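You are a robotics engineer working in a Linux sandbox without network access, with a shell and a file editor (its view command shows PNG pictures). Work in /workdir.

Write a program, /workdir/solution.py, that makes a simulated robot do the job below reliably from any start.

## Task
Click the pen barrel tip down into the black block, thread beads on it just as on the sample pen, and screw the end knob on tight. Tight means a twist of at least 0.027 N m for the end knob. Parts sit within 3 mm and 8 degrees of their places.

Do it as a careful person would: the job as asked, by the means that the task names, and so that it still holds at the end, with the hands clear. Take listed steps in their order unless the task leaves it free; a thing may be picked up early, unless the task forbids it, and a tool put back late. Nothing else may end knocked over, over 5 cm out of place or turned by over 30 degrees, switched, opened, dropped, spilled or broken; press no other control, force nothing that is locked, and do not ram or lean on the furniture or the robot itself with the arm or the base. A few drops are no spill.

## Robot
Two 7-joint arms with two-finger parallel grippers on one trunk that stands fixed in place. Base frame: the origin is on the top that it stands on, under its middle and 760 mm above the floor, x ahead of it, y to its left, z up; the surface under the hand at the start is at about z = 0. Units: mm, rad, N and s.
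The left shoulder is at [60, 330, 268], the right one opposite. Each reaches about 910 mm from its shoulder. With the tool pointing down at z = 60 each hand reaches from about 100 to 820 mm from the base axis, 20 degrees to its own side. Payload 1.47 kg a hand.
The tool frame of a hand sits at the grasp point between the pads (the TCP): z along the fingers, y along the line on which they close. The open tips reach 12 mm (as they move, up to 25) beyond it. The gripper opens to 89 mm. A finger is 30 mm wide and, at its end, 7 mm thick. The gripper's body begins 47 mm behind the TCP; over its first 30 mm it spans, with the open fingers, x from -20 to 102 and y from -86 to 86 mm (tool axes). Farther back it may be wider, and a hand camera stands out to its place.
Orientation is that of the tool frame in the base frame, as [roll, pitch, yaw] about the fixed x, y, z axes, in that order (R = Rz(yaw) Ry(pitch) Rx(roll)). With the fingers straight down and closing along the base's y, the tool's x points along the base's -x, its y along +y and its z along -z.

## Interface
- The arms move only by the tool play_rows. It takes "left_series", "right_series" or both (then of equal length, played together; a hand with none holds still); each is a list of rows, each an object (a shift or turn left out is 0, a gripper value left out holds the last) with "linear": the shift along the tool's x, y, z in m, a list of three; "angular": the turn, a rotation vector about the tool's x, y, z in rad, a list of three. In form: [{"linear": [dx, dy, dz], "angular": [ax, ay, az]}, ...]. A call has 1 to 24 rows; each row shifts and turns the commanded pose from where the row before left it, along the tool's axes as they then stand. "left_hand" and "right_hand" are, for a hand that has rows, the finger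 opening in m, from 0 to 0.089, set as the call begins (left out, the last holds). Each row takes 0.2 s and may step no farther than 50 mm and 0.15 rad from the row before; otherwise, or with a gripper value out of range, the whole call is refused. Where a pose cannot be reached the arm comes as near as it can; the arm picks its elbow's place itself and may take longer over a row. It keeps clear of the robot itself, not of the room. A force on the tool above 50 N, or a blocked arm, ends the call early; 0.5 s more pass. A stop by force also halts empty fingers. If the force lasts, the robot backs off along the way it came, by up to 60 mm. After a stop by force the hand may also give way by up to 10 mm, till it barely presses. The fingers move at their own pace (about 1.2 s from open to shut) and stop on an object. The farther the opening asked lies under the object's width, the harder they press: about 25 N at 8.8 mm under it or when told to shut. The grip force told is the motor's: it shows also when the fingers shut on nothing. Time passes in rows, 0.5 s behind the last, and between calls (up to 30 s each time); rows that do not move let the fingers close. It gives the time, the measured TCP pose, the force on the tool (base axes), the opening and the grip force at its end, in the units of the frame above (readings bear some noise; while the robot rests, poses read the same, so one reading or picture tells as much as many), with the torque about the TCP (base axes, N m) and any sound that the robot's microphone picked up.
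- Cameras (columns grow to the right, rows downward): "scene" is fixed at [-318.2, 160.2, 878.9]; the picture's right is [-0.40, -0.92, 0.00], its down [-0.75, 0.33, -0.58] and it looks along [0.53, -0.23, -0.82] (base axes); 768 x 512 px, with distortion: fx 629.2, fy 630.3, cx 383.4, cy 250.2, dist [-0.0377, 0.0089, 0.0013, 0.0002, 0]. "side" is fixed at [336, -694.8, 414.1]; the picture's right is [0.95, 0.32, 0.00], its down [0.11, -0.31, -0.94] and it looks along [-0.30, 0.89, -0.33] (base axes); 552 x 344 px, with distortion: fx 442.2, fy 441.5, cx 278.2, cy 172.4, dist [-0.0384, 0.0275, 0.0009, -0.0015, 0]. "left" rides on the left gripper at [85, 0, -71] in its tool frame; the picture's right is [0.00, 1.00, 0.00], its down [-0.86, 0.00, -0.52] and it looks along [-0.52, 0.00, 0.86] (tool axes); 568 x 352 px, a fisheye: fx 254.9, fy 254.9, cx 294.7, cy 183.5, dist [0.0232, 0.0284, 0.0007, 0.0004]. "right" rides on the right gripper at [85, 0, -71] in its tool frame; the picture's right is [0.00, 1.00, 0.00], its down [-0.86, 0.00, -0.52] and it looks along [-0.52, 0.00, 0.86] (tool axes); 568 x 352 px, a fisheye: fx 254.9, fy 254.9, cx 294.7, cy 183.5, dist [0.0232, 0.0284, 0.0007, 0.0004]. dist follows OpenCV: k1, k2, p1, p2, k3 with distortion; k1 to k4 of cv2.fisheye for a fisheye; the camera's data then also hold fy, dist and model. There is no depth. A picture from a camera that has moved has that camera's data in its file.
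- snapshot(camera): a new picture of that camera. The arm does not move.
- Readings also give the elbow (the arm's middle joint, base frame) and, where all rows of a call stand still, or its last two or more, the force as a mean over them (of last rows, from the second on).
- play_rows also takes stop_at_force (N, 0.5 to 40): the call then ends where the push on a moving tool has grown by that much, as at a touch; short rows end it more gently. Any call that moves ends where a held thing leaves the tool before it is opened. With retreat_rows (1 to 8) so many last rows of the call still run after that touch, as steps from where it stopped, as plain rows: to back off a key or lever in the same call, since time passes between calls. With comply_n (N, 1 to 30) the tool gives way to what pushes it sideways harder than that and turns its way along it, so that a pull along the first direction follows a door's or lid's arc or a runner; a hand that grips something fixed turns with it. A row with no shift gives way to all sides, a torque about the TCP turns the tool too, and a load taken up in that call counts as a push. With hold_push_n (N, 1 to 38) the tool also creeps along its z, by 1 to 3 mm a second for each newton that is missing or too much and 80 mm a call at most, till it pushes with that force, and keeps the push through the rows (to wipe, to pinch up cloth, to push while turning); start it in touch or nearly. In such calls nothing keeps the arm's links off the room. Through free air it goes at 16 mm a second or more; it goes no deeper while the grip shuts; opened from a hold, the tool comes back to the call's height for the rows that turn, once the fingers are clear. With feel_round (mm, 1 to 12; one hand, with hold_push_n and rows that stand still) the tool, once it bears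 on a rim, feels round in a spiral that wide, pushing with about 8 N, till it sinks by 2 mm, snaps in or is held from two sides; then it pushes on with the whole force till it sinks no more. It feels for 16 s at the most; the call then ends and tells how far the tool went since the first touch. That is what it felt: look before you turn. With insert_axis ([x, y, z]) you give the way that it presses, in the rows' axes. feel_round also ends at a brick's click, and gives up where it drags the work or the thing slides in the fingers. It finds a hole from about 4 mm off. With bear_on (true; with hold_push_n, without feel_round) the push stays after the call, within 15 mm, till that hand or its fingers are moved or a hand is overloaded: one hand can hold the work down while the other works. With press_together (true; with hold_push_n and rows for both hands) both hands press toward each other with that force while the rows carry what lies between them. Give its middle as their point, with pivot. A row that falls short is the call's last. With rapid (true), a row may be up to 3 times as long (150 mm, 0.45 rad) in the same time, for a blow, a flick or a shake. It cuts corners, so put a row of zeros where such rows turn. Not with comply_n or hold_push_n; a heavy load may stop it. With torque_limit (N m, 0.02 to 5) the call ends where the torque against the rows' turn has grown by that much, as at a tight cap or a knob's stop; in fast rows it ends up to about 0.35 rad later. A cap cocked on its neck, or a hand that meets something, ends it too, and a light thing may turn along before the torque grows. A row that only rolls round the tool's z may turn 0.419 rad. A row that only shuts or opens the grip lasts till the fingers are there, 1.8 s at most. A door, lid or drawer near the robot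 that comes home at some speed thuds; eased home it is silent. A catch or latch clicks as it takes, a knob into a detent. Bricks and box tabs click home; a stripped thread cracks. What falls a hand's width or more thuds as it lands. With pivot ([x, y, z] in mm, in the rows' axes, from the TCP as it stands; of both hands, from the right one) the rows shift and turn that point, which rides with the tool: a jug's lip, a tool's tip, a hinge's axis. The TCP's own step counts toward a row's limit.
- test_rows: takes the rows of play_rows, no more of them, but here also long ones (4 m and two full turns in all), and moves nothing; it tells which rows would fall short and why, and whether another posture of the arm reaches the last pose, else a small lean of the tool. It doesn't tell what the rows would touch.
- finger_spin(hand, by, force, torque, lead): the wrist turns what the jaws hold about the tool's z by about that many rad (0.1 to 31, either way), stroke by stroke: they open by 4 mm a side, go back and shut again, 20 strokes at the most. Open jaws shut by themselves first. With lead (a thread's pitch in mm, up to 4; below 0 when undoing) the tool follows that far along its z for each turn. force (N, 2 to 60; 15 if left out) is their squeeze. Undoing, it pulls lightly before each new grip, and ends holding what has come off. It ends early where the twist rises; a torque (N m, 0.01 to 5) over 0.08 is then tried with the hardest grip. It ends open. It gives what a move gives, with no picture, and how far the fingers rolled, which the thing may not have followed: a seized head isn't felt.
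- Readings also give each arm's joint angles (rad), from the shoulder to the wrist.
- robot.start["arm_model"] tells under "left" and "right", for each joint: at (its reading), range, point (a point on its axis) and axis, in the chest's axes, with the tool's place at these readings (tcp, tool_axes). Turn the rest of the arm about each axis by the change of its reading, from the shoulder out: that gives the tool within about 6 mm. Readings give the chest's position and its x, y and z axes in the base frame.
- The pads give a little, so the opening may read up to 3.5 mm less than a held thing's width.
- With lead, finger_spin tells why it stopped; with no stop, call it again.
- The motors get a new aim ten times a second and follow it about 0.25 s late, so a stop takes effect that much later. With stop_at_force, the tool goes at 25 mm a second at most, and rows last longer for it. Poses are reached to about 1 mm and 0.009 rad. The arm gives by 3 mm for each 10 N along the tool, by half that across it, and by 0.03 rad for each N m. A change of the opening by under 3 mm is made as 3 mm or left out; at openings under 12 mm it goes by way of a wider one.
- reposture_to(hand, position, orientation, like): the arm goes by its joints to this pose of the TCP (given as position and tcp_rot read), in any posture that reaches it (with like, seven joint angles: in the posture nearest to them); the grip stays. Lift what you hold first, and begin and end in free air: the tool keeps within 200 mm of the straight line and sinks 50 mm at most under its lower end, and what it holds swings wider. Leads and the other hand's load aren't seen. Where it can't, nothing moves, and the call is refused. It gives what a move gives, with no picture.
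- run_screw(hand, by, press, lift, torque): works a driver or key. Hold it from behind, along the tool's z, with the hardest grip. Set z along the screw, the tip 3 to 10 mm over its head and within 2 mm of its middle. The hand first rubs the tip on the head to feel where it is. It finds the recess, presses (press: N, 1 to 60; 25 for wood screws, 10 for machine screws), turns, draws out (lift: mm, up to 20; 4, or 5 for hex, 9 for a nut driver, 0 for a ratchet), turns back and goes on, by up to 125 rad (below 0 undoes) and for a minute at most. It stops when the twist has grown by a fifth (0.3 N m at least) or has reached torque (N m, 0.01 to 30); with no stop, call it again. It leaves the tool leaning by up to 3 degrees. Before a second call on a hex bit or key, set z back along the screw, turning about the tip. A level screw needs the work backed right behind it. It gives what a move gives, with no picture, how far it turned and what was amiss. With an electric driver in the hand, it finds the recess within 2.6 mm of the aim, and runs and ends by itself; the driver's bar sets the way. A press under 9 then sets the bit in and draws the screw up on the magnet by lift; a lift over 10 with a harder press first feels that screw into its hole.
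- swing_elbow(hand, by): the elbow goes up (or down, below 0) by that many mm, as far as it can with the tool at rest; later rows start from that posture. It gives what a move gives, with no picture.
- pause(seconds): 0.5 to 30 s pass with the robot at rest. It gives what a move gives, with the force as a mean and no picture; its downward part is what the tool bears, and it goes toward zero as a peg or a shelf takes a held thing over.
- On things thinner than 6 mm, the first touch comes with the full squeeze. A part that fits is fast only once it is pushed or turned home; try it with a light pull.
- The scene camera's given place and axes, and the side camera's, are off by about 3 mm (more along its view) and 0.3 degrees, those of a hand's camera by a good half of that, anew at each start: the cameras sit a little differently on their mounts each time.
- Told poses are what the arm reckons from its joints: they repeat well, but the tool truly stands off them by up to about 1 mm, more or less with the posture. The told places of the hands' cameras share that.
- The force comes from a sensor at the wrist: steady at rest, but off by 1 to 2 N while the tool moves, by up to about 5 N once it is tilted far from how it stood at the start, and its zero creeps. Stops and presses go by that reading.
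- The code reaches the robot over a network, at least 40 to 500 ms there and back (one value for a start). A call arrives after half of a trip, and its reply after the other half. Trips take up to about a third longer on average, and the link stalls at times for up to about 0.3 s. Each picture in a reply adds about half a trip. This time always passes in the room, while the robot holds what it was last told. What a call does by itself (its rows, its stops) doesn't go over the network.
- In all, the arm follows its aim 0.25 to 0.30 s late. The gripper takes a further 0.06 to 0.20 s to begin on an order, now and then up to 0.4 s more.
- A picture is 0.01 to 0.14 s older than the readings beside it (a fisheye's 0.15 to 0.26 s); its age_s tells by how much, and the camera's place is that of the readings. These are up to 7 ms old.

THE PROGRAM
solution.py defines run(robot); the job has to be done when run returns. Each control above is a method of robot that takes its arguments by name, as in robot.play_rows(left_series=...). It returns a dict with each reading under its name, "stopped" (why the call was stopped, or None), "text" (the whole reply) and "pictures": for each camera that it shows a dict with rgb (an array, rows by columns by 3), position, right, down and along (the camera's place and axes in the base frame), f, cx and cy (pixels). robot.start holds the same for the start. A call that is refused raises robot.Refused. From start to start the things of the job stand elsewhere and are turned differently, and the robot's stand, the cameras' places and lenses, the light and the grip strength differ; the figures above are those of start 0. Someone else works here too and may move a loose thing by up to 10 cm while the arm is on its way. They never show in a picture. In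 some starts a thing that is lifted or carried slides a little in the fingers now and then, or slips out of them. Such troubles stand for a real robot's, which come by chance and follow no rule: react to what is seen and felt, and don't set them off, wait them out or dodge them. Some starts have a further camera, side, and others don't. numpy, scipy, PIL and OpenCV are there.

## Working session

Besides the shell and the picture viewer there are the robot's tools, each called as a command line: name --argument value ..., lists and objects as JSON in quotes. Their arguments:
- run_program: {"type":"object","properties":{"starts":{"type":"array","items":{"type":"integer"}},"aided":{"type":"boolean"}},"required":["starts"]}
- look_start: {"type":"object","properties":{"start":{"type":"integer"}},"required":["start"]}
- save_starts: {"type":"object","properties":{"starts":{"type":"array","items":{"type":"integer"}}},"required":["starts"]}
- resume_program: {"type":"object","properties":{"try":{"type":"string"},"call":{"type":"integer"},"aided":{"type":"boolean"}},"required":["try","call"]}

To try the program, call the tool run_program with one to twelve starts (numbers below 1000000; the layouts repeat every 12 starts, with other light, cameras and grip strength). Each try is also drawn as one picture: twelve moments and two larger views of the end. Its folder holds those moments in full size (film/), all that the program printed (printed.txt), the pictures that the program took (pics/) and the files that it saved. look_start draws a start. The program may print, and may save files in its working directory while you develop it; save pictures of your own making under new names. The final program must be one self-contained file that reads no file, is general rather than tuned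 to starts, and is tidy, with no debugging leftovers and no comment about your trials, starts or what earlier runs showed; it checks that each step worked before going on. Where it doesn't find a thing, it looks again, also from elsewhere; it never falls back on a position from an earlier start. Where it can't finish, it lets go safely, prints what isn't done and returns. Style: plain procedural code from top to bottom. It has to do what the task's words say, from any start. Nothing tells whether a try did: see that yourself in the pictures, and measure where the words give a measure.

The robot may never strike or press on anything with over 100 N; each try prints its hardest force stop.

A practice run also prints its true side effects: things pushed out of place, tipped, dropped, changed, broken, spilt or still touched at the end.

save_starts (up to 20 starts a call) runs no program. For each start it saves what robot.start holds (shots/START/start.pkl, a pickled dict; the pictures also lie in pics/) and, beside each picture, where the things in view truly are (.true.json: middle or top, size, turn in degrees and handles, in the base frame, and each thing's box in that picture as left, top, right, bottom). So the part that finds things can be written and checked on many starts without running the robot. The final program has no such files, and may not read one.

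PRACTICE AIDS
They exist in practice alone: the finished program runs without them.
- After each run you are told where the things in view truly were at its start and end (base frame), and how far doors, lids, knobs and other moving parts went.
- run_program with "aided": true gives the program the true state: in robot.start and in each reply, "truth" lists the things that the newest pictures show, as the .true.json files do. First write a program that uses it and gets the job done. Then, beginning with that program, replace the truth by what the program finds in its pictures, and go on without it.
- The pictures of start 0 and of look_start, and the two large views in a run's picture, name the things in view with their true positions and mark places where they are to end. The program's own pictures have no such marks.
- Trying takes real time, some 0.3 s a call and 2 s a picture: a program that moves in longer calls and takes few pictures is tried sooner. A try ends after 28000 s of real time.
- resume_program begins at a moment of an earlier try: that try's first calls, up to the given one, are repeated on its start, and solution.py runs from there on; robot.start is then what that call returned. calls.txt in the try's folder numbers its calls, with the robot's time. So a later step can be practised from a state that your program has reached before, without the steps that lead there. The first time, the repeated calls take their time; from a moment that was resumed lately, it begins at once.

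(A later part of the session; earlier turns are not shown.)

run_program --starts '[216,217,218,219,220,221,222,223,224,225,226,227]' --aided true

```text
start 216: the program ran to its end; ended at 928 s after 556 calls; force stops 0; side effects: none; picture: runs/037_start216/film.png
truly, at the start (base frame, mm): steel pen block middle [164.0, 2.0, 24.0], turned -104.0 degrees; round bead middle [79.0, 159.0, 12.0], turned -94.0 degrees; spacer bead middle [42.0, 246.0, 9.0], turned -94.0 degrees; round bead middle [125.0, 198.0, 12.0], turned -94.0 degrees; spacer bead middle [33.0, 121.0, 9.0], turned -94.0 degrees; round bead middle [85.0, 243.0, 12.0], turned -94.0 degrees; spacer bead middle [122.0, 156.0, 9.0], turned -94.0 degrees; round bead middle [39.0, 204.0, 12.0], turned -94.0 degrees; spacer bead middle [76.0, 118.0, 9.0], turned -94.0 degrees; round bead middle [118.0, 114.0, 12.0], turned -94.0 degrees; pen barrel middle [93.0, -114.0, 20.0], turned -144.0 degrees; end knob middle [82.0, 201.0, 13.0], turned -94.0 degrees; beaded pen middle [481.0, 70.0, 13.0], turned -108.0 degrees; gem painting kit middle [417.0, 11.0, 10.0], turned -90.0 degrees; satin pouch middle [461.0, 30.0, 2.0], turned -90.0 degrees; mesh gift bag middle [499.0, 43.0, 1.0], turned -90.0 degrees
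truly, at the end (base frame, mm): steel pen block middle [164.0, 2.0, 24.0], turned -104.0 degrees; round bead middle [164.0, 2.0, 103.0], turned -66.0 degrees; spacer bead middle [164.0, 2.0, 161.0], turned -89.0 degrees; round bead middle [164.0, 1.0, 120.0], turned 22.0 degrees; spacer bead middle [163.0, 1.0, 128.0], turned -161.0 degrees; round bead middle [164.0, 2.0, 136.0], turned -127.0 degrees; spacer bead middle [164.0, 2.0, 144.0], turned -112.0 degrees; round bead middle [164.0, 2.0, 152.0], turned 28.0 degrees; spacer bead middle [164.0, 2.0, 112.0], turned -58.0 degrees; round bead middle [164.0, 2.0, 169.0], turned -80.0 degrees; pen barrel middle [164.0, 2.0, 96.0], turned 123.0 degrees; end knob middle [164.0, 2.0, 183.0], turned -62.0 degrees; rubber stamp middle [480.0, 550.0, 39.0], turned -80.0 degrees; ink pad middle [460.0, 680.0, 8.0], turned -90.0 degrees; filled resin mould middle [505.0, -450.0, 7.0], turned -90.0 degrees; postal scale middle [310.0, -510.0, 9.0], turned -90.0 degrees
truly, parts that move: flamingo pencil pouch flap turns from 0 (shut) to 40 (open) degrees: -0 at the start, -0 to -0 on the way, -0 at the end; flamingo pencil pouch zip slider slides from 0 (shut) to 209 (open) mm: 0 at the start, 0 to 0 on the way, 0 at the end; badge press lever turns from -80 (shut) to 6 (open) degrees: -80 at the start, -80 to -80 on the way, -80 at the end; mesh zip pouch zip slider slides from 0 (shut) to 181 (open) mm: 0 at the start, 0 to 0 on the way, 0 at the end; mesh zip pouch flap turns from 0 (shut) to 40 (open) degrees: -0 at the start, -0 to -0 on the way, -0 at the end

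start 217: the program ran to its end; ended at 1287 s after 694 calls; force stops 0; side effects: none; picture: runs/037_start217/film.png
truly, at the start (base frame, mm): steel pen block middle [103.0, 18.0, 24.0], turned -94.0 degrees; round bead middle [85.0, 149.0, 12.0], turned -87.0 degrees; spacer bead middle [39.0, 231.0, 9.0], turned -87.0 degrees; round bead middle [126.0, 193.0, 12.0], turned -87.0 degrees; spacer bead middle [44.0, 105.0, 9.0], turned -87.0 degrees; round bead middle [82.0, 233.0, 12.0], turned -87.0 degrees; spacer bead middle [128.0, 151.0, 9.0], turned -87.0 degrees; round bead middle [40.0, 189.0, 12.0], turned -87.0 degrees; spacer bead middle [87.0, 107.0, 9.0], turned -87.0 degrees; round bead middle [130.0, 109.0, 12.0], turned -87.0 degrees; pen barrel middle [90.0, -115.0, 20.0], turned 179.0 degrees; end knob middle [83.0, 191.0, 13.0], turned -87.0 degrees; beaded pen middle [481.0, 70.0, 13.0], turned -108.0 degrees; gem painting kit middle [417.0, 11.0, 10.0], turned -90.0 degrees; satin pouch middle [461.0, 30.0, 2.0], turned -90.0 degrees; mesh gift bag middle [499.0, 43.0, 1.0], turned -90.0 degrees
truly, at the end (base frame, mm): steel pen block middle [103.0, 18.0, 24.0], turned -94.0 degrees; round bead middle [102.0, 18.0, 103.0], turned -53.0 degrees; spacer bead middle [101.0, 18.0, 161.0], turned 94.0 degrees; round bead middle [102.0, 18.0, 120.0], turned -150.0 degrees; spacer bead middle [102.0, 18.0, 128.0], turned -150.0 degrees; round bead middle [101.0, 18.0, 136.0], turned 109.0 degrees; spacer bead middle [102.0, 18.0, 144.0], turned 172.0 degrees; round bead middle [102.0, 18.0, 152.0], turned -50.0 degrees; spacer bead middle [102.0, 18.0, 112.0], turned -143.0 degrees; round bead middle [101.0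, 18.0, 169.0], turned -62.0 degrees; pen barrel middle [102.0, 18.0, 96.0], turned 142.0 degrees; end knob middle [101.0, 18.0, 183.0], turned -31.0 degrees; ink pad middle [460.0, 680.0, 8.0], turned -90.0 degrees; filled resin mould middle [505.0, -450.0, 7.0], turned -90.0 degrees; postal scale middle [310.0, -510.0, 9.0], turned -90.0 degrees; badge press lever middle [822.0, 680.0, 250.0], turned to -80.0 degrees (shut -80.0, open 6.0)
truly, parts that move: flamingo pencil pouch flap turns from 0 (shut) to 40 (open) degrees: -0 at the start, -0 to -0 on the way, -0 at the end; flamingo pencil pouch zip slider slides from 0 (shut) to 209 (open) mm: 0 at the start, 0 to 0 on the way, 0 at the end; badge press lever turns from -80 (shut) to 6 (open) degrees: -80 at the start, -80 to -80 on the way, -80 at the end; mesh zip pouch flap turns from 0 (shut) to 40 (open) degrees: -0 at the start, -0 to -0 on the way, -0 at the end; mesh zip pouch zip slider slides from 0 (shut) to 181 (open) mm: 0 at the start, 0 to 0 on the way, 0 at the end

start 218: the program ran to its end; ended at 916 s after 467 calls; force stops 0; side effects: none; picture: runs/037_start218/film.png
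truly, at the start (base frame, mm): steel pen block middle [90.0, -77.0, 24.0], turned -90.0 degrees; round bead middle [22.0, 130.0, 12.0], turned -95.0 degrees; spacer bead middle [-13.0, 218.0, 9.0], turned -95.0 degrees; round bead middle [69.0, 168.0, 12.0], turned -95.0 degrees; spacer bead middle [-24.0, 92.0, 9.0], turned -95.0 degrees; round bead middle [30.0, 214.0, 12.0], turned -95.0 degrees; spacer bead middle [65.0, 126.0, 9.0], turned -95.0 degrees; round bead middle [-17.0, 176.0, 12.0], turned -95.0 degrees; spacer bead middle [19.0, 88.0, 9.0], turned -95.0 degrees; round bead middle [61.0, 84.0, 12.0], turned -95.0 degrees; pen barrel middle [79.0, -187.0, 20.0], turned -160.0 degrees; end knob middle [26.0, 172.0, 13.0], turned -95.0 degrees; flamingo pencil pouch zip slider middle [346.0, 119.0, 25.0], slid to 0.0 (shut 0.0, open 209.0); sample pen middle [152.0, 90.0, 100.0], turned -90.0 degrees; beaded pen middle [431.0, 20.0, 13.0], turned -108.0 degrees; wrapped leopard purse middle [352.0, 88.0, 12.0], turned -90.0 degrees
truly, at the end (base frame, mm): steel pen block middle [90.0, -77.0, 24.0], turned -90.0 degrees; round bead middle [92.0, -77.0, 103.0], turned -120.0 degrees; spacer bead middle [91.0, -77.0, 112.0], turned 163.0 degrees; round bead middle [91.0, -76.0, 120.0], turned -126.0 degrees; spacer bead middle [91.0, -77.0, 144.0], turned 134.0 degrees; round bead middle [91.0, -77.0, 136.0], turned -34.0 degrees; spacer bead middle [91.0, -77.0, 128.0], turned -151.0 degrees; round bead middle [92.0, -77.0, 152.0], turned -121.0 degrees; spacer bead middle [92.0, -77.0, 161.0], turned -148.0 degrees; round bead middle [92.0, -77.0, 169.0], turned -126.0 degrees; pen barrel middle [91.0, -77.0, 96.0], turned 149.0 degrees; end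 knob middle [92.0, -76.0, 183.0], turned -102.0 degrees; badge press lever middle [772.0, 630.0, 250.0], turned to -80.0 degrees (shut -80.0, open 6.0); rubber stamp middle [430.0, 500.0, 39.0], turned -80.0 degrees; ink pad middle [410.0, 630.0, 8.0], turned -90.0 degrees; filled resin mould middle [455.0, -500.0, 7.0], turned -90.0 degrees
truly, parts that move: flamingo pencil pouch zip slider slides from 0 (shut) to 209 (open) mm: 0 at the start, 0 to 0 on the way, 0 at the end; badge press lever turns from -80 (shut) to 6 (open) degrees: -80 at the start, -80 to -80 on the way, -80 at the end; flamingo pencil pouch flap turns from 0 (shut) to 40 (open) degrees: -0 at the start, -0 to -0 on the way, -0 at the end; stapler arm turns from 0 (shut) to 9 (open) degrees: -0 at the start, -0 to -0 on the way, -0 at the end; postal scale tare button slides from 0 (shut) to 2 (open) mm: -0 at the start, -0 to -0 on the way, -0 at the end; mesh zip pouch zip slider slides from 0 (shut) to 181 (open) mm: 0 at the start, 0 to 0 on the way, 0 at the end; badge press die slide slides from 0 (shut) to 85 (open) mm: 85 at the start, 85 to 85 on the way, 85 at the end

start 219: the program ran to its end; ended at 762 s after 456 calls; force stops 0; side effects: none; picture: runs/037_start219/film.png
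truly, at the start (base frame, mm): steel pen block middle [103.0, -61.0, 24.0], turned -74.0 degrees; round bead middle [19.0, 135.0, 12.0], turned -91.0 degrees; spacer bead middle [-23.0, 219.0, 9.0], turned -91.0 degrees; round bead middle [63.0, 176.0, 12.0], turned -91.0 degrees; spacer bead middle [-25.0, 93.0, 9.0], turned -91.0 degrees; round bead middle [20.0, 219.0, 12.0], turned -91.0 degrees; spacer bead middle [62.0, 134.0, 9.0], turned -91.0 degrees; round bead middle [-23.0, 177.0, 12.0], turned -91.0 degrees; spacer bead middle [18.0, 93.0, 9.0], turned -91.0 degrees; round bead middle [61.0, 92.0, 12.0], turned -91.0 degrees; pen barrel middle [-39.0, -155.0, 20.0], turned 147.0 degrees; end knob middle [20.0, 177.0, 13.0], turned -91.0 degrees; rubber stamp middle [430.0, 500.0, 39.0], turned -80.0 degrees; beaded pen middle [431.0, 20.0, 13.0], turned -108.0 degrees; flamingo pencil pouch zip slider middle [346.0, 119.0, 25.0], slid to 0.0 (shut 0.0, open 209.0); sample pen middle [152.0, 90.0, 100.0], turned -90.0 degrees
truly, at the end (base frame, mm): steel pen block middle [103.0, -61.0, 24.0], turned -74.0 degrees; round bead middle [102.0, -60.0, 103.0], turned -79.0 degrees; spacer bead middle [102.0, -60.0, 112.0], turned 179.0 degrees; round bead middle [102.0, -60.0, 120.0], turned -125.0 degrees; spacer bead middle [102.0, -60.0, 144.0], turned 147.0 degrees; round bead middle [102.0, -60.0, 136.0], turned -33.0 degrees; spacer bead middle [101.0, -61.0, 128.0], turned -127.0 degrees; round bead middle [101.0, -60.0, 152.0], turned -124.0 degrees; spacer bead middle [101.0, -60.0, 161.0], turned -115.0 degrees; round bead middle [101.0, -60.0, 169.0], turned -128.0 degrees; pen barrel middle [102.0, -60.0, 96.0], turned 167.0 degrees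; end knob middle [101.0, -60.0, 183.0], turned -96.0 degrees; badge press lever middle [772.0, 630.0, 250.0], turned to -80.0 degrees (shut -80.0, open 6.0); rubber stamp middle [430.0, 500.0, 39.0], turned -80.0 degrees; ink pad middle [410.0, 630.0, 8.0], turned -90.0 degrees; filled resin mould middle [455.0, -500.0, 7.0], turned -90.0 degrees
truly, parts that move: flamingo pencil pouch zip slider slides from 0 (shut) to 209 (open) mm: 0 at the start, 0 to 0 on the way, 0 at the end; badge press lever turns from -80 (shut) to 6 (open) degrees: -80 at the start, -80 to -80 on the way, -80 at the end; flamingo pencil pouch flap turns from 0 (shut) to 40 (open) degrees: -0 at the start, -0 to -0 on the way, -0 at the end; stapler arm turns from 0 (shut) to 9 (open) degrees: -0 at the start, -0 to -0 on the way, -0 at the end; mesh zip pouch flap turns from 0 (shut) to 40 (open) degrees: -0 at the start, -0 to -0 on the way, -0 at the end

start 220: the program ran to its end; ended at 833 s after 444 calls; force stops 0; side effects: none; picture: runs/037_start220/film.png
truly, at the start (base frame, mm): steel pen block middle [159.0, -9.0, 24.0], turned -110.0 degrees; round bead middle [59.0, 150.0, 12.0], turned -72.0 degrees; spacer bead middle [-9.0, 216.0, 9.0], turned -72.0 degrees; round bead middle [86.0, 203.0, 12.0], turned -72.0 degrees; spacer bead middle [31.0, 96.0, 9.0], turned -72.0 degrees; round bead middle [32.0, 230.0, 12.0], turned -72.0 degrees; spacer bead middle [99.0, 163.0, 9.0], turned -72.0 degrees; round bead middle [5.0, 176.0, 12.0], turned -72.0 degrees; spacer bead middle [72.0, 110.0, 9.0], turned -72.0 degrees; round bead middle [113.0, 124.0, 12.0], turned -72.0 degrees; pen barrel middle [90.0, -124.0, 20.0], turned 148.0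 degrees; end knob middle [45.0, 190.0, 13.0], turned -72.0 degrees; sample pen middle [202.0, 140.0, 100.0], turned -90.0 degrees; rubber stamp middle [480.0, 550.0, 39.0], turned -80.0 degrees; flamingo pencil pouch flap middle [340.0, 72.0, 13.0], turned to -0.0 degrees (shut 0.0, open 40.0); gem painting kit middle [417.0, 11.0, 10.0], turned -90.0 degrees
truly, at the end (base frame, mm): steel pen block middle [159.0, -10.0, 24.0], turned -110.0 degrees; round bead middle [160.0, -10.0, 103.0], turned -44.0 degrees; spacer bead middle [161.0, -9.0, 161.0], turned -26.0 degrees; round bead middle [160.0, -9.0, 120.0], turned 57.0 degrees; spacer bead middle [161.0, -9.0, 144.0], turned -127.0 degrees; round bead middle [160.0, -9.0, 136.0], turned -62.0 degrees; spacer bead middle [160.0, -9.0, 128.0], turned -119.0 degrees; round bead middle [161.0, -9.0, 152.0], turned -110.0 degrees; spacer bead middle [160.0, -10.0, 112.0], turned -134.0 degrees; round bead middle [161.0, -9.0, 169.0], turned -46.0 degrees; pen barrel middle [160.0, -9.0, 96.0], turned 126.0 degrees; end knob middle [161.0, -9.0, 183.0], turned -30.0 degrees; rubber stamp middle [480.0, 550.0, 39.0], turned -80.0 degrees; ink pad middle [460.0, 680.0, 8.0], turned -90.0 degrees; filled resin mould middle [505.0, -450.0, 7.0], turned -90.0 degrees; badge blank middle [640.0, 590.0, 3.0], turned -90.0 degrees
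truly, parts that move: flamingo pencil pouch flap turns from 0 (shut) to 40 (open) degrees: -0 at the start, -0 to -0 on the way, -0 at the end; flamingo pencil pouch zip slider slides from 0 (shut) to 209 (open) mm: 0 at the start, 0 to 0 on the way, 0 at the end; badge press lever turns from -80 (shut) to 6 (open) degrees: -80 at the start, -80 to -80 on the way, -80 at the end; postal scale tare button slides from 0 (shut) to 2 (open) mm: -0 at the start, -0 to -0 on the way, -0 at the end; mesh zip pouch flap turns from 0 (shut) to 40 (open) degrees: -0 at the start, -0 to -0 on the way, -0 at the end

start 221: the program ran to its end; ended at 774 s after 454 calls; force stops 0; side effects: none; picture: runs/037_start221/film.png
truly, at the start (base frame, mm): steel pen block middle [107.0, -65.0, 24.0], turned -107.0 degrees; round bead middle [6.0, 131.0, 12.0], turned -93.0 degrees; spacer bead middle [-33.0, 217.0, 9.0], turned -93.0 degrees; round bead middle [51.0, 171.0, 12.0], turned -93.0 degrees; spacer bead middle [-39.0, 92.0, 9.0], turned -93.0 degrees; round bead middle [10.0, 215.0, 12.0], turned -93.0 degrees; spacer bead middle [49.0, 129.0, 9.0], turned -93.0 degrees; round bead middle [-35.0, 175.0, 12.0], turned -93.0 degrees; spacer bead middle [4.0, 89.0, 9.0], turned -93.0 degrees; round bead middle [47.0, 87.0, 12.0], turned -93.0 degrees; pen barrel middle [40.0, -167.0, 20.0], turned -164.0 degrees; end knob middle [8.0, 173.0, 13.0], turned -93.0 degrees; flamingo pencil pouch zip slider middle [346.0, 119.0, 25.0], slid to 0.0 (shut 0.0, open 209.0); beaded pen middle [431.0, 20.0, 13.0], turned -108.0 degrees; wrapped leopard purse middle [352.0, 88.0, 12.0], turned -90.0 degrees; sample pen middle [152.0, 90.0, 100.0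], turned -90.0 degrees
truly, at the end (base frame, mm): steel pen block middle [107.0, -65.0, 24.0], turned -107.0 degrees; round bead middle [106.0, -64.0, 103.0], turned -65.0 degrees; spacer bead middle [106.0, -64.0, 112.0], turned -96.0 degrees; round bead middle [106.0, -64.0, 120.0], turned -120.0 degrees; spacer bead middle [106.0, -63.0, 144.0], turned -97.0 degrees; round bead middle [105.0, -64.0, 136.0], turned -46.0 degrees; spacer bead middle [106.0, -63.0, 128.0], turned -120.0 degrees; round bead middle [105.0, -63.0, 152.0], turned -103.0 degrees; spacer bead middle [105.0, -63.0, 161.0], turned -135.0 degrees; round bead middle [105.0, -63.0, 169.0], turned -133.0 degrees; pen barrel middle [106.0, -64.0, 96.0], turned -166.0 degrees; end knob middle [105.0, -63.0, 183.0], turned -90.0 degrees; badge press lever middle [772.0, 630.0, 250.0], turned to -80.0 degrees (shut -80.0, open 6.0); rubber stamp middle [430.0, 500.0, 39.0], turned -80.0 degrees; ink pad middle [410.0, 630.0, 8.0], turned -90.0 degrees; filled resin mould middle [455.0, -500.0, 7.0], turned -90.0 degrees
truly, parts that move: flamingo pencil pouch zip slider slides from 0 (shut) to 209 (open) mm: 0 at the start, 0 to 0 on the way, 0 at the end; badge press lever turns from -80 (shut) to 6 (open) degrees: -80 at the start, -80 to -80 on the way, -80 at the end; flamingo pencil pouch flap turns from 0 (shut) to 40 (open) degrees: -0 at the start, -0 to -0 on the way, -0 at the end; stapler arm turns from 0 (shut) to 9 (open) degrees: -0 at the start, -0 to -0 on the way, -0 at the end; mesh zip pouch zip slider slides from 0 (shut) to 181 (open) mm: 0 at the start, 0 to 0 on the way, 0 at the end

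start 222: the program ran to its end; ended at 1094 s after 657 calls; force stops 0; side effects: none; picture: runs/037_start222/film.png
truly, at the start (base frame, mm): steel pen block middle [108.0, 11.0, 24.0], turned -89.0 degrees; round bead middle [55.0, 155.0, 12.0], turned -101.0 degrees; spacer bead middle [29.0, 245.0, 9.0], turned -101.0 degrees; round bead middle [105.0, 187.0, 12.0], turned -101.0 degrees; spacer bead middle [4.0, 122.0, 9.0], turned -101.0 degrees; round bead middle [71.0, 237.0, 12.0], turned -101.0 degrees; spacer bead middle [97.0, 146.0, 9.0], turned -101.0 degrees; round bead middle [21.0, 204.0, 12.0], turned -101.0 degrees; spacer bead middle [47.0, 113.0, 9.0], turned -101.0 degrees; round bead middle [89.0, 105.0, 12.0], turned -101.0 degrees; pen barrel middle [142.0, -113.0, 20.0], turned 155.0 degrees; end knob middle [63.0, 196.0, 13.0], turned -101.0 degrees; beaded pen middle [481.0, 70.0, 13.0], turned -108.0 degrees; gem painting kit middle [417.0, 11.0, 10.0], turned -90.0 degrees; satin pouch middle [461.0, 30.0, 2.0], turned -90.0 degrees; mesh gift bag middle [499.0, 43.0, 1.0], turned -90.0 degrees
truly, at the end (base frame, mm): steel pen block middle [108.0, 11.0, 24.0], turned -89.0 degrees; round bead middle [108.0, 11.0, 103.0], turned -60.0 degrees; spacer bead middle [108.0, 11.0, 161.0], turned 148.0 degrees; round bead middle [108.0, 11.0, 120.0], turned -133.0 degrees; spacer bead middle [108.0, 11.0, 144.0], turned 93.0 degrees; round bead middle [108.0, 11.0, 136.0], turned -169.0 degrees; spacer bead middle [107.0, 11.0, 128.0], turned -123.0 degrees; round bead middle [108.0, 11.0, 152.0], turned 41.0 degrees; spacer bead middle [108.0, 11.0, 112.0], turned -158.0 degrees; round bead middle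 [108.0, 11.0, 169.0], turned 129.0 degrees; pen barrel middle [108.0, 11.0, 96.0], turned 139.0 degrees; end knob middle [108.0, 11.0, 183.0], turned 23.0 degrees; rubber stamp middle [480.0, 550.0, 39.0], turned -80.0 degrees; ink pad middle [460.0, 680.0, 8.0], turned -90.0 degrees; filled resin mould middle [505.0, -450.0, 7.0], turned -90.0 degrees; badge blank middle [640.0, 590.0, 3.0], turned -90.0 degrees
truly, parts that move: flamingo pencil pouch flap turns from 0 (shut) to 40 (open) degrees: -0 at the start, -0 to -0 on the way, -0 at the end; flamingo pencil pouch zip slider slides from 0 (shut) to 209 (open) mm: 0 at the start, 0 to 0 on the way, 0 at the end; badge press lever turns from -80 (shut) to 6 (open) degrees: -80 at the start, -80 to -80 on the way, -80 at the end; mesh zip pouch flap turns from 0 (shut) to 40 (open) degrees: -0 at the start, -0 to -0 on the way, -0 at the end

start 223: the program ran to its end; ended at 747 s after 466 calls; force stops 0; side effects: none; picture: runs/037_start223/film.png
truly, at the start (base frame, mm): steel pen block middle [166.0, 9.0, 24.0], turned -105.0 degrees; round bead middle [19.0, 138.0, 12.0], turned -82.0 degrees; spacer bead middle [-35.0, 215.0, 9.0], turned -82.0 degrees; round bead middle [56.0, 185.0, 12.0], turned -82.0 degrees; spacer bead middle [-18.0, 91.0, 9.0], turned -82.0 degrees; round bead middle [7.0, 221.0, 12.0], turned -82.0 degrees; spacer bead middle [61.0, 144.0, 9.0], turned -82.0 degrees; round bead middle [-30.0, 174.0, 12.0], turned -82.0 degrees; spacer bead middle [24.0, 96.0, 9.0], turned -82.0 degrees; round bead middle [67.0, 102.0, 12.0], turned -82.0 degrees; pen barrel middle [43.0, -113.0, 20.0], turned 160.0 degrees; end knob middle [13.0, 180.0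, 13.0], turned -82.0 degrees; gem painting kit middle [417.0, 11.0, 10.0], turned -90.0 degrees; beaded pen middle [481.0, 70.0, 13.0], turned -108.0 degrees; satin pouch middle [461.0, 30.0, 2.0], turned -90.0 degrees; mesh gift bag middle [499.0, 43.0, 1.0], turned -90.0 degrees
truly, at the end (base frame, mm): steel pen block middle [166.0, 9.0, 24.0], turned -105.0 degrees; round bead middle [167.0, 8.0, 103.0], turned -63.0 degrees; spacer bead middle [167.0, 8.0, 112.0], turned -51.0 degrees; round bead middle [167.0, 8.0, 120.0], turned -83.0 degrees; spacer bead middle [167.0, 7.0, 144.0], turned 150.0 degrees; round bead middle [167.0, 8.0, 136.0], turned -26.0 degrees; spacer bead middle [167.0, 8.0, 128.0], turned -128.0 degrees; round bead middle [167.0, 7.0, 152.0], turned -120.0 degrees; spacer bead middle [168.0, 8.0, 161.0], turned -115.0 degrees; round bead middle [167.0, 7.0, 169.0], turned -115.0 degrees; pen barrel middle [166.0, 8.0, 96.0], turned 132.0 degrees; end knob middle [167.0, 8.0, 183.0], turned -100.0 degrees; rubber stamp middle [480.0, 550.0, 39.0], turned -80.0 degrees; ink pad middle [460.0, 680.0, 8.0], turned -90.0 degrees; filled resin mould middle [505.0, -450.0, 7.0], turned -90.0 degrees; badge blank middle [640.0, 590.0, 3.0], turned -90.0 degrees
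truly, parts that move: flamingo pencil pouch flap turns from 0 (shut) to 40 (open) degrees: -0 at the start, -0 to -0 on the way, -0 at the end; flamingo pencil pouch zip slider slides from 0 (shut) to 209 (open) mm: 0 at the start, 0 to 0 on the way, 0 at the end; badge press lever turns from -80 (shut) to 6 (open) degrees: -80 at the start, -80 to -80 on the way, -80 at the end; mesh zip pouch flap turns from 0 (shut) to 40 (open) degrees: -0 at the start, -0 to -0 on the way, -0 at the end

start 224: the program ran to its end; ended at 799 s after 450 calls; force stops 0; side effects: none; picture: runs/037_start224/film.png
truly, at the start (base frame, mm): steel pen block middle [139.0, 5.0, 24.0], turned -119.0 degrees; round bead middle [34.0, 138.0, 12.0], turned -86.0 degrees; spacer bead middle [-15.0, 218.0, 9.0], turned -86.0 degrees; round bead middle [74.0, 183.0, 12.0], turned -86.0 degrees; spacer bead middle [-5.0, 93.0, 9.0], turned -86.0 degrees; round bead middle [28.0, 222.0, 12.0], turned -86.0 degrees; spacer bead middle [77.0, 141.0, 9.0], turned -86.0 degrees; round bead middle [-12.0, 177.0, 12.0], turned -86.0 degrees; spacer bead middle [37.0, 96.0, 9.0], turned -86.0 degrees; round bead middle [80.0, 100.0, 12.0], turned -86.0 degrees; pen barrel middle [40.0, -93.0, 20.0], turned -176.0 degrees; end knob middle [31.0, 180.0, 13.0], turned -86.0 degrees; sample pen middle [202.0, 140.0, 100.0], turned -90.0 degrees; flamingo pencil pouch flap middle [340.0, 72.0, 13.0], turned to -0.0 degrees (shut 0.0, open 40.0); rubber stamp middle [480.0, 550.0, 39.0], turned -80.0 degrees; flamingo pencil pouch zip slider middle [396.0, 169.0, 25.0], slid to 0.0 (shut 0.0, open 209.0)
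truly, at the end (base frame, mm): steel pen block middle [139.0, 5.0, 24.0], turned -119.0 degrees; round bead middle [138.0, 7.0, 103.0], turned -163.0 degrees; spacer bead middle [139.0, 7.0, 112.0], turned 165.0 degrees; round bead middle [139.0, 7.0, 120.0], turned -35.0 degrees; spacer bead middle [138.0, 7.0, 144.0], turned -128.0 degrees; round bead middle [138.0, 7.0, 136.0], turned 52.0 degrees; spacer bead middle [139.0, 7.0, 128.0], turned -141.0 degrees; round bead middle [138.0, 7.0, 152.0], turned -112.0 degrees; spacer bead middle [138.0, 7.0, 161.0], turned -117.0 degrees; round bead middle [138.0, 7.0, 169.0], turned 138.0 degrees; pen barrel middle [139.0, 6.0, 96.0], turned 180.0 degrees; end knob middle [139.0, 7.0, 183.0], turned -87.0 degrees; rubber stamp middle [480.0, 550.0, 39.0], turned -80.0 degrees; ink pad middle [460.0, 680.0, 8.0], turned -90.0 degrees; filled resin mould middle [505.0, -450.0, 7.0], turned -90.0 degrees; badge blank middle [640.0, 590.0, 3.0], turned -90.0 degrees
truly, parts that move: flamingo pencil pouch flap turns from 0 (shut) to 40 (open) degrees: -0 at the start, -0 to -0 on the way, -0 at the end; flamingo pencil pouch zip slider slides from 0 (shut) to 209 (open) mm: 0 at the start, 0 to 0 on the way, 0 at the end; badge press lever turns from -80 (shut) to 6 (open) degrees: -80 at the start, -80 to -80 on the way, -80 at the end; mesh zip pouch zip slider slides from 0 (shut) to 181 (open) mm: 0 at the start, 0 to 0 on the way, 0 at the end; mesh zip pouch flap turns from 0 (shut) to 40 (open) degrees: -0 at the start, -0 to -0 on the way, -0 at the end

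start 225: the program ran to its end; ended at 709 s after 424 calls; force stops 0; side effects: none; picture: runs/037_start225/film.png
truly, at the start (base frame, mm): steel pen block middle [168.0, -3.0, 24.0], turned -99.0 degrees; round bead middle [61.0, 136.0, 12.0], turned -76.0 degrees; spacer bead middle [-1.0, 207.0, 9.0], turned -76.0 degrees; round bead middle [92.0, 187.0, 12.0], turned -76.0 degrees; spacer bead middle [29.0, 85.0, 9.0], turned -76.0 degrees; round bead middle [40.0, 218.0, 12.0], turned -76.0 degrees; spacer bead middle [103.0, 147.0, 9.0], turned -76.0 degrees; round bead middle [9.0, 167.0, 12.0], turned -76.0 degrees; spacer bead middle [71.0, 96.0, 9.0], turned -76.0 degrees; round bead middle [113.0, 106.0, 12.0], turned -76.0 degrees; pen barrel middle [129.0, -106.0, 20.0], turned 177.0 degrees; end knob middle [51.0, 177.0, 13.0], turned -76.0 degrees; rubber stamp middle [480.0, 550.0, 39.0], turned -80.0 degrees; sample pen middle [202.0, 140.0, 100.0], turned -90.0 degrees; flamingo pencil pouch flap middle [340.0, 72.0, 13.0], turned to -0.0 degrees (shut 0.0, open 40.0); gem painting kit middle [417.0, 11.0, 10.0], turned -90.0 degrees
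truly, at the end (base frame, mm): steel pen block middle [168.0, -3.0, 24.0], turned -99.0 degrees; round bead middle [167.0, -4.0, 103.0], turned -70.0 degrees; round bead middle [168.0, -4.0, 120.0], turned -28.0 degrees; spacer bead middle [167.0, -3.0, 144.0], turned -129.0 degrees; round bead middle [168.0, -4.0, 136.0], turned -27.0 degrees; spacer bead middle [168.0, -3.0, 128.0], turned -123.0 degrees; round bead middle [167.0, -3.0, 152.0], turned -124.0 degrees; spacer bead middle [168.0, -3.0, 161.0], turned -34.0 degrees; round bead middle [168.0, -3.0, 169.0], turned -84.0 degrees; pen barrel middle [168.0, -3.0, 96.0], turned 129.0 degrees; end knob middle [168.0, -4.0, 183.0], turned -102.0 degrees; rubber stamp middle [480.0, 550.0, 39.0], turned -80.0 degrees; ink pad middle [460.0, 680.0, 8.0], turned -90.0 degrees; filled resin mould middle [505.0, -450.0, 7.0], turned -90.0 degrees; postal scale middle [310.0, -510.0, 9.0], turned -90.0 degrees; stapler arm middle [452.0, 840.0, 41.0], turned to -0.0 degrees (shut 0.0, open 9.0)
truly, parts that move: flamingo pencil pouch flap turns from 0 (shut) to 40 (open) degrees: -0 at the start, -0 to -0 on the way, -0 at the end; flamingo pencil pouch zip slider slides from 0 (shut) to 209 (open) mm: 0 at the start, 0 to 0 on the way, 0 at the end; badge press lever turns from -80 (shut) to 6 (open) degrees: -80 at the start, -80 to -80 on the way, -80 at the end; stapler arm turns from 0 (shut) to 9 (open) degrees: -0 at the start, -0 to -0 on the way, -0 at the end; mesh zip pouch zip slider slides from 0 (shut) to 181 (open) mm: 0 at the start, 0 to 0 on the way, 0 at the end; mesh zip pouch flap turns from 0 (shut) to 40 (open) degrees: -0 at the start, -0 to -0 on the way, -0 at the end

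start 226: the program ran to its end; ended at 928 s after 447 calls; force stops 0; side effects: none; picture: runs/037_start226/film.png
truly, at the start (base frame, mm): steel pen block middle [143.0, -21.0, 24.0], turned -102.0 degrees; round bead middle [36.0, 138.0, 12.0], turned -78.0 degrees; spacer bead middle [-23.0, 212.0, 9.0], turned -78.0 degrees; round bead middle [70.0, 188.0, 12.0], turned -78.0 degrees; spacer bead middle [3.0, 88.0, 9.0], turned -78.0 degrees; round bead middle [19.0, 220.0, 12.0], turned -78.0 degrees; spacer bead middle [79.0, 147.0, 9.0], turned -78.0 degrees; round bead middle [-14.0, 171.0, 12.0], turned -78.0 degrees; spacer bead middle [45.0, 97.0, 9.0], turned -78.0 degrees; round bead middle [87.0, 106.0, 12.0], turned -78.0 degrees; pen barrel middle [111.0, -119.0, 20.0], turned -162.0 degrees; end knob middle [28.0, 179.0, 13.0], turned -78.0 degrees; sample pen middle [202.0, 140.0, 100.0], turned -90.0 degrees; gem painting kit middle [417.0, 11.0, 10.0], turned -90.0 degrees; flamingo pencil pouch flap middle [340.0, 72.0, 13.0], turned to -0.0 degrees (shut 0.0, open 40.0); flamingo pencil pouch middle [335.0, 69.0, 10.0], turned -90.0 degrees
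truly, at the end (base frame, mm): steel pen block middle [143.0, -21.0, 24.0], turned -102.0 degrees; round bead middle [142.0, -21.0, 103.0], turned -52.0 degrees; spacer bead middle [143.0, -21.0, 112.0], turned 173.0 degrees; round bead middle [143.0, -21.0, 120.0], turned -30.0 degrees; spacer bead middle [142.0, -21.0, 144.0], turned -74.0 degrees; round bead middle [142.0, -21.0, 136.0], turned 66.0 degrees; spacer bead middle [142.0, -22.0, 128.0], turned -131.0 degrees; round bead middle [142.0, -22.0, 152.0], turned -115.0 degrees; spacer bead middle [142.0, -22.0, 161.0], turned -115.0 degrees; round bead middle [142.0, -22.0, 169.0], turned -34.0 degrees; pen barrel middle [142.0, -21.0, 96.0], turned 136.0 degrees; end knob middle [142.0, -22.0, 183.0], turned -78.0 degrees; rubber stamp middle [480.0, 550.0, 39.0], turned -80.0 degrees; ink pad middle [460.0, 680.0, 8.0], turned -90.0 degrees; filled resin mould middle [505.0, -450.0, 7.0], turned -90.0 degrees; badge blank middle [640.0, 590.0, 3.0], turned -90.0 degrees
truly, parts that move: flamingo pencil pouch flap turns from 0 (shut) to 40 (open) degrees: -0 at the start, -0 to -0 on the way, -0 at the end; badge press lever turns from -80 (shut) to 6 (open) degrees: -80 at the start, -80 to -80 on the way, -80 at the end; flamingo pencil pouch zip slider slides from 0 (shut) to 209 (open) mm: 0 at the start, 0 to 0 on the way, 0 at the end; mesh zip pouch flap turns from 0 (shut) to 40 (open) degrees: -0 at the start, -0 to -0 on the way, -0 at the end

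start 227: the program ran to its end; ended at 735 s after 445 calls; force stops 0; side effects: none; picture: runs/037_start227/film.png
truly, at the start (base frame, mm): steel pen block middle [163.0, 11.0, 24.0], turned -101.0 degrees; round bead middle [35.0, 149.0, 12.0], turned -83.0 degrees; spacer bead middle [-18.0, 227.0, 9.0], turned -83.0 degrees; round bead middle [73.0, 196.0, 12.0], turned -83.0 degrees; spacer bead middle [-3.0, 102.0, 9.0], turned -83.0 degrees; round bead middle [25.0, 232.0, 12.0], turned -83.0 degrees; spacer bead middle [78.0, 154.0, 9.0], turned -83.0 degrees; round bead middle [-13.0, 186.0, 12.0], turned -83.0 degrees; spacer bead middle [40.0, 107.0, 9.0], turned -83.0 degrees; round bead middle [83.0, 112.0, 12.0], turned -83.0 degrees; pen barrel middle [54.0, -120.0, 20.0], turned -174.0 degrees; end knob middle [30.0, 191.0, 13.0], turned -83.0 degrees; sample pen middle [202.0, 140.0, 100.0], turned -90.0 degrees; flamingo pencil pouch flap middle [340.0, 72.0, 13.0], turned to -0.0 degrees (shut 0.0, open 40.0); gem painting kit middle [417.0, 11.0, 10.0], turned -90.0 degrees; flamingo pencil pouch middle [335.0, 69.0, 10.0], turned -90.0 degrees
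truly, at the end (base frame, mm): steel pen block middle [163.0, 11.0, 24.0], turned -101.0 degrees; round bead middle [164.0, 12.0, 103.0], turned -57.0 degrees; spacer bead middle [164.0, 13.0, 161.0], turned 80.0 degrees; round bead middle [164.0, 13.0, 120.0], turned -34.0 degrees; spacer bead middle [164.0, 13.0, 144.0], turned -158.0 degrees; round bead middle [164.0, 13.0, 136.0], turned -170.0 degrees; spacer bead middle [163.0, 12.0, 128.0], turned -114.0 degrees; round bead middle [164.0, 13.0, 152.0], turned -102.0 degrees; spacer bead middle [163.0, 12.0, 112.0], turned -110.0 degrees; round bead middle [164.0, 13.0, 169.0], turned -128.0 degrees; pen barrel middle [164.0, 12.0, 96.0], turned 138.0 degrees; end knob middle [164.0, 13.0, 183.0], turned -33.0 degrees; rubber stamp middle [480.0, 550.0, 39.0], turned -80.0 degrees; ink pad middle [460.0, 680.0, 8.0], turned -90.0 degrees; filled resin mould middle [505.0, -450.0, 7.0], turned -90.0 degrees; badge blank middle [640.0, 590.0, 3.0], turned -90.0 degrees
truly, parts that move: flamingo pencil pouch flap turns from 0 (shut) to 40 (open) degrees: -0 at the start, -0 to -0 on the way, -0 at the end; badge press lever turns from -80 (shut) to 6 (open) degrees: -80 at the start, -80 to -80 on the way, -80 at the end; flamingo pencil pouch zip slider slides from 0 (shut) to 209 (open) mm: 0 at the start, 0 to 0 on the way, 0 at the end; mesh zip pouch flap turns from 0 (shut) to 40 (open) degrees: -0 at the start, -0 to -0 on the way, -0 at the end
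```

```bash
cd /workdir && ls && cat lg.sh && cat final.sh && ls -d */ | head -50
```

```text
__pycache__
cam.py
dev
final.sh
lg.sh
mk.sh
mont.py
pics
runs
shots
sm.sh
solution.py
src
start0
v
#!/bin/bash
# lg.sh run-number [pattern]
for d in /workdir/runs/$1_start*; do echo "== $d"; grep -v ' shot \| go [a-z]* score\|   want\|   extra' $d/log.txt | grep -E "${2:-.}" | cut -c1-${3:-200}; done
#!/bin/bash
# clean build
cd /workdir; cat src/*.py | grep -v '#DEV$' > solution.py; python3 -m py_compile solution.py && python3 -m pyflakes solution.py 2>/dev/null; wc -l solution.py
__pycache__/
dev/
pics/
runs/
shots/
src/
start0/
v/
```

```bash
cd /workdir && ls runs | tail -14; for d in runs/037*; do echo "== $d"; tail -3 $d/printed.txt | cut -c1-200; done; ls runs/037_start225*
```

```text
036_start210
036_start211
037_start216
037_start217
037_start218
037_start219
037_start220
037_start221
037_start222
037_start223
037_start224
037_start225
037_start226
037_start227
== runs/037_start216
== runs/037_start217
== runs/037_start218
== runs/037_start219
== runs/037_start220
== runs/037_start221
== runs/037_start222
== runs/037_start223
== runs/037_start224
== runs/037_start225
== runs/037_start226
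== runs/037_start227
calls.txt
film
film.png
log.txt
pics
printed.txt
shots.pkl
solution.py
```

```bash
cd /workdir && for d in runs/037*; do echo "== $d"; grep -v ' shot \| go [a-z]* score\|   want\|   extra' $d/log.txt | tail -4 | cut -c1-160; done; cat runs/037_start225/printed.txt | head
```

```text
== runs/037_start216
 904.5 spin 0.19 the twist at the wrist rose to the torque asked for [-0.11  0.27 -3.  ] [0.12, -0.16, 0.01] None
 918.2 spin 0.04 the twist at the wrist rose to the torque asked for [ 0.19  0.47 -3.3 ] [0.11, -0.14, 0.01] None
 919.2 knob end 36.25 TRUE end k [164.0, 2.0, 183.0] off [-0.7 -2.1 -0.2] tilt 0
Done: the barrel is seated, 9 beads are threaded and the knob is tight.
== runs/037_start217
1263.7 spin 0.37 the twist at the wrist rose to the torque asked for [ 0.24  0.24 -3.1 ] [-0.08, 0.06, -0.02] None
1277.8 spin 0.02 the twist at the wrist rose to the torque asked for [-0.16  0.24 -2.6 ] [-0.08, 0.08, -0.02] None
1279.0 knob end 36.41 TRUE end k [101.0, 18.0, 183.0] off [ 0.7 -0.8 -0.4] tilt 1
Done: the barrel is seated, 9 beads are threaded and the knob is tight.
== runs/037_start218
 891.1 spin 0.02 the twist at the wrist rose to the torque asked for [-0.23 -0.77 -2.9 ] [-0.02, -0.03, -0.02] None
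 905.5 spin 0.02 the twist at the wrist rose to the torque asked for [-0.03  0.23 -2.6 ] [0.03, 0.03, -0.02] None
 906.8 knob end 36.06 TRUE end k [92.0, -76.0, 183.0] off [ 0.1 -0.2 -0.2] tilt 1
Done: the barrel is seated, 9 beads are threaded and the knob is tight.
== runs/037_start219
 739.2 spin 0.35 the twist at the wrist rose to the torque asked for [ 0.62 -0.11 -3.2 ] [0.01, 0.06, 0.01] None
 752.4 spin 0.02 the twist at the wrist rose to the torque asked for [ 0.32 -0.11 -2.6 ] [0.01, 0.06, 0.0] None
 753.5 knob end 36.39 TRUE end k [101.0, -60.0, 183.0] off [ 0.8 -0.1 -0.4] tilt 0
Done: the barrel is seated, 9 beads are threaded and the knob is tight.
== runs/037_start220
 809.2 spin 0.37 the twist at the wrist rose to the torque asked for [-0.35 -0.15 -3.5 ] [0.07, 0.08, -0.02] None
 823.2 spin 0.02 the twist at the wrist rose to the torque asked for [ 0.15  0.05 -2.2 ] [0.08, 0.07, -0.02] None
 824.4 knob end 36.41 TRUE end k [161.0, -9.0, 183.0] off [ 1.2 -0.   0.1] tilt 1
Done: the barrel is seated, 9 beads are threaded and the knob is tight.
== runs/037_start221
 750.3 spin 5.93 the twist at the wrist rose to the torque asked for [ 0.8   0.74 -3.  ] [0.08, 0.01, -0.01] None
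 763.9 spin 0.02 the twist at the wrist rose to the torque asked for [ 0.2   0.54 -3.5 ] [0.07, 0.01, -0.01] None
 764.9 knob end 35.97 TRUE end k [105.0, -63.0, 183.0] off [-1.2 -0.8 -0.7] tilt 1
Done: the barrel is seated, 9 beads are threaded and the knob is tight.
== runs/037_start222
1071.7 spin 0.19 the twist at the wrist rose to the torque asked for [-0.62 -0.55 -3.6 ] [0.13, 0.07, 0.01] None
1085.2 spin 0.02 the twist at the wrist rose to the torque asked for [-0.12 -1.05 -3.8 ] [0.17, 0.06, 0.01] None
1086.2 knob end 36.23 TRUE end k [108.0, 11.0, 183.0] off [2.9 2.1 0.3] tilt 0
Done: the barrel is seated, 9 beads are threaded and the knob is tight.
== runs/037_start223
 726.0 spin 0.04 the twist at the wrist rose to the torque asked for [-0.43  0.17 -3.2 ] [0.04, 0.11, 0.01] None
 739.4 spin 0.04 the twist at the wrist rose to the torque asked for [-0.53  0.27 -3.1 ] [0.05, 0.06, 0.01] None
 740.4 knob end 36.09 TRUE end k [167.0, 8.0, 183.0] off [ 1.4 -0.4 -0.2] tilt 1
Done: the barrel is seated, 9 beads are threaded and the knob is tight.
== runs/037_start224
 775.4 spin 0.54 the twist at the wrist rose to the torque asked for [-0.26 -0.24 -3.  ] [0.02, -0.01, -0.01] None
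 789.4 spin 0.02 the twist at the wrist rose to the torque asked for [ 0.74 -0.64 -3.2 ] [0.03, 0.0, 0.0] None
 790.5 knob end 36.58 TRUE end k [139.0, 7.0, 183.0] off [-0.9  0.8 -0.6] tilt 1
Done: the barrel is seated, 9 beads are threaded and the knob is tight.
== runs/037_start225
 687.2 spin 0.19 the twist at the wrist rose to the torque asked for [-0.46 -0.07 -3.4 ] [-0.1, 0.08, 0.02] None
 700.5 spin 0.02 the twist at the wrist rose to the torque asked for [ 0.34 -0.47 -2.8 ] [-0.1, 0.1, 0.01] None
 701.5 knob end 36.23 TRUE end k [168.0, -4.0, 183.0] off [ 3.8  0.4 -0.2] tilt 0
Done: the barrel is seated, 9 beads are threaded and the knob is tight.
== runs/037_start226
 902.3 spin 0.37 the twist at the wrist rose to the torque asked for [ 0.05 -0.18 -3.3 ] [-0.03, 0.06, 0.0] None
 916.8 spin 0.04 the twist at the wrist rose to the torque asked for [ 0.25  0.02 -3.  ] [0.03, 0.02, -0.01] None
 918.2 knob end 36.43 TRUE end k [142.0, -22.0, 183.0] off [ 1.5 -0.1 -0.4] tilt 0
Done: the barrel is seated, 9 beads are threaded and the knob is tight.
== runs/037_start227
 713.8 spin 0.37 the twist at the wrist rose to the torque asked for [ 0.9   0.18 -3.1 ] [-0.03, -0.02, 0.01] None
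 726.9 spin 0.02 the twist at the wrist rose to the torque asked for [ 0.2  -0.12 -3.1 ] [-0.02, -0.03, 0.0] None
 727.9 knob end 36.41 TRUE end k [164.0, 13.0, 183.0] off [ 0.2 -0.5 -0.2] tilt 1
Done: the barrel is seated, 9 beads are threaded and the knob is tight.
```

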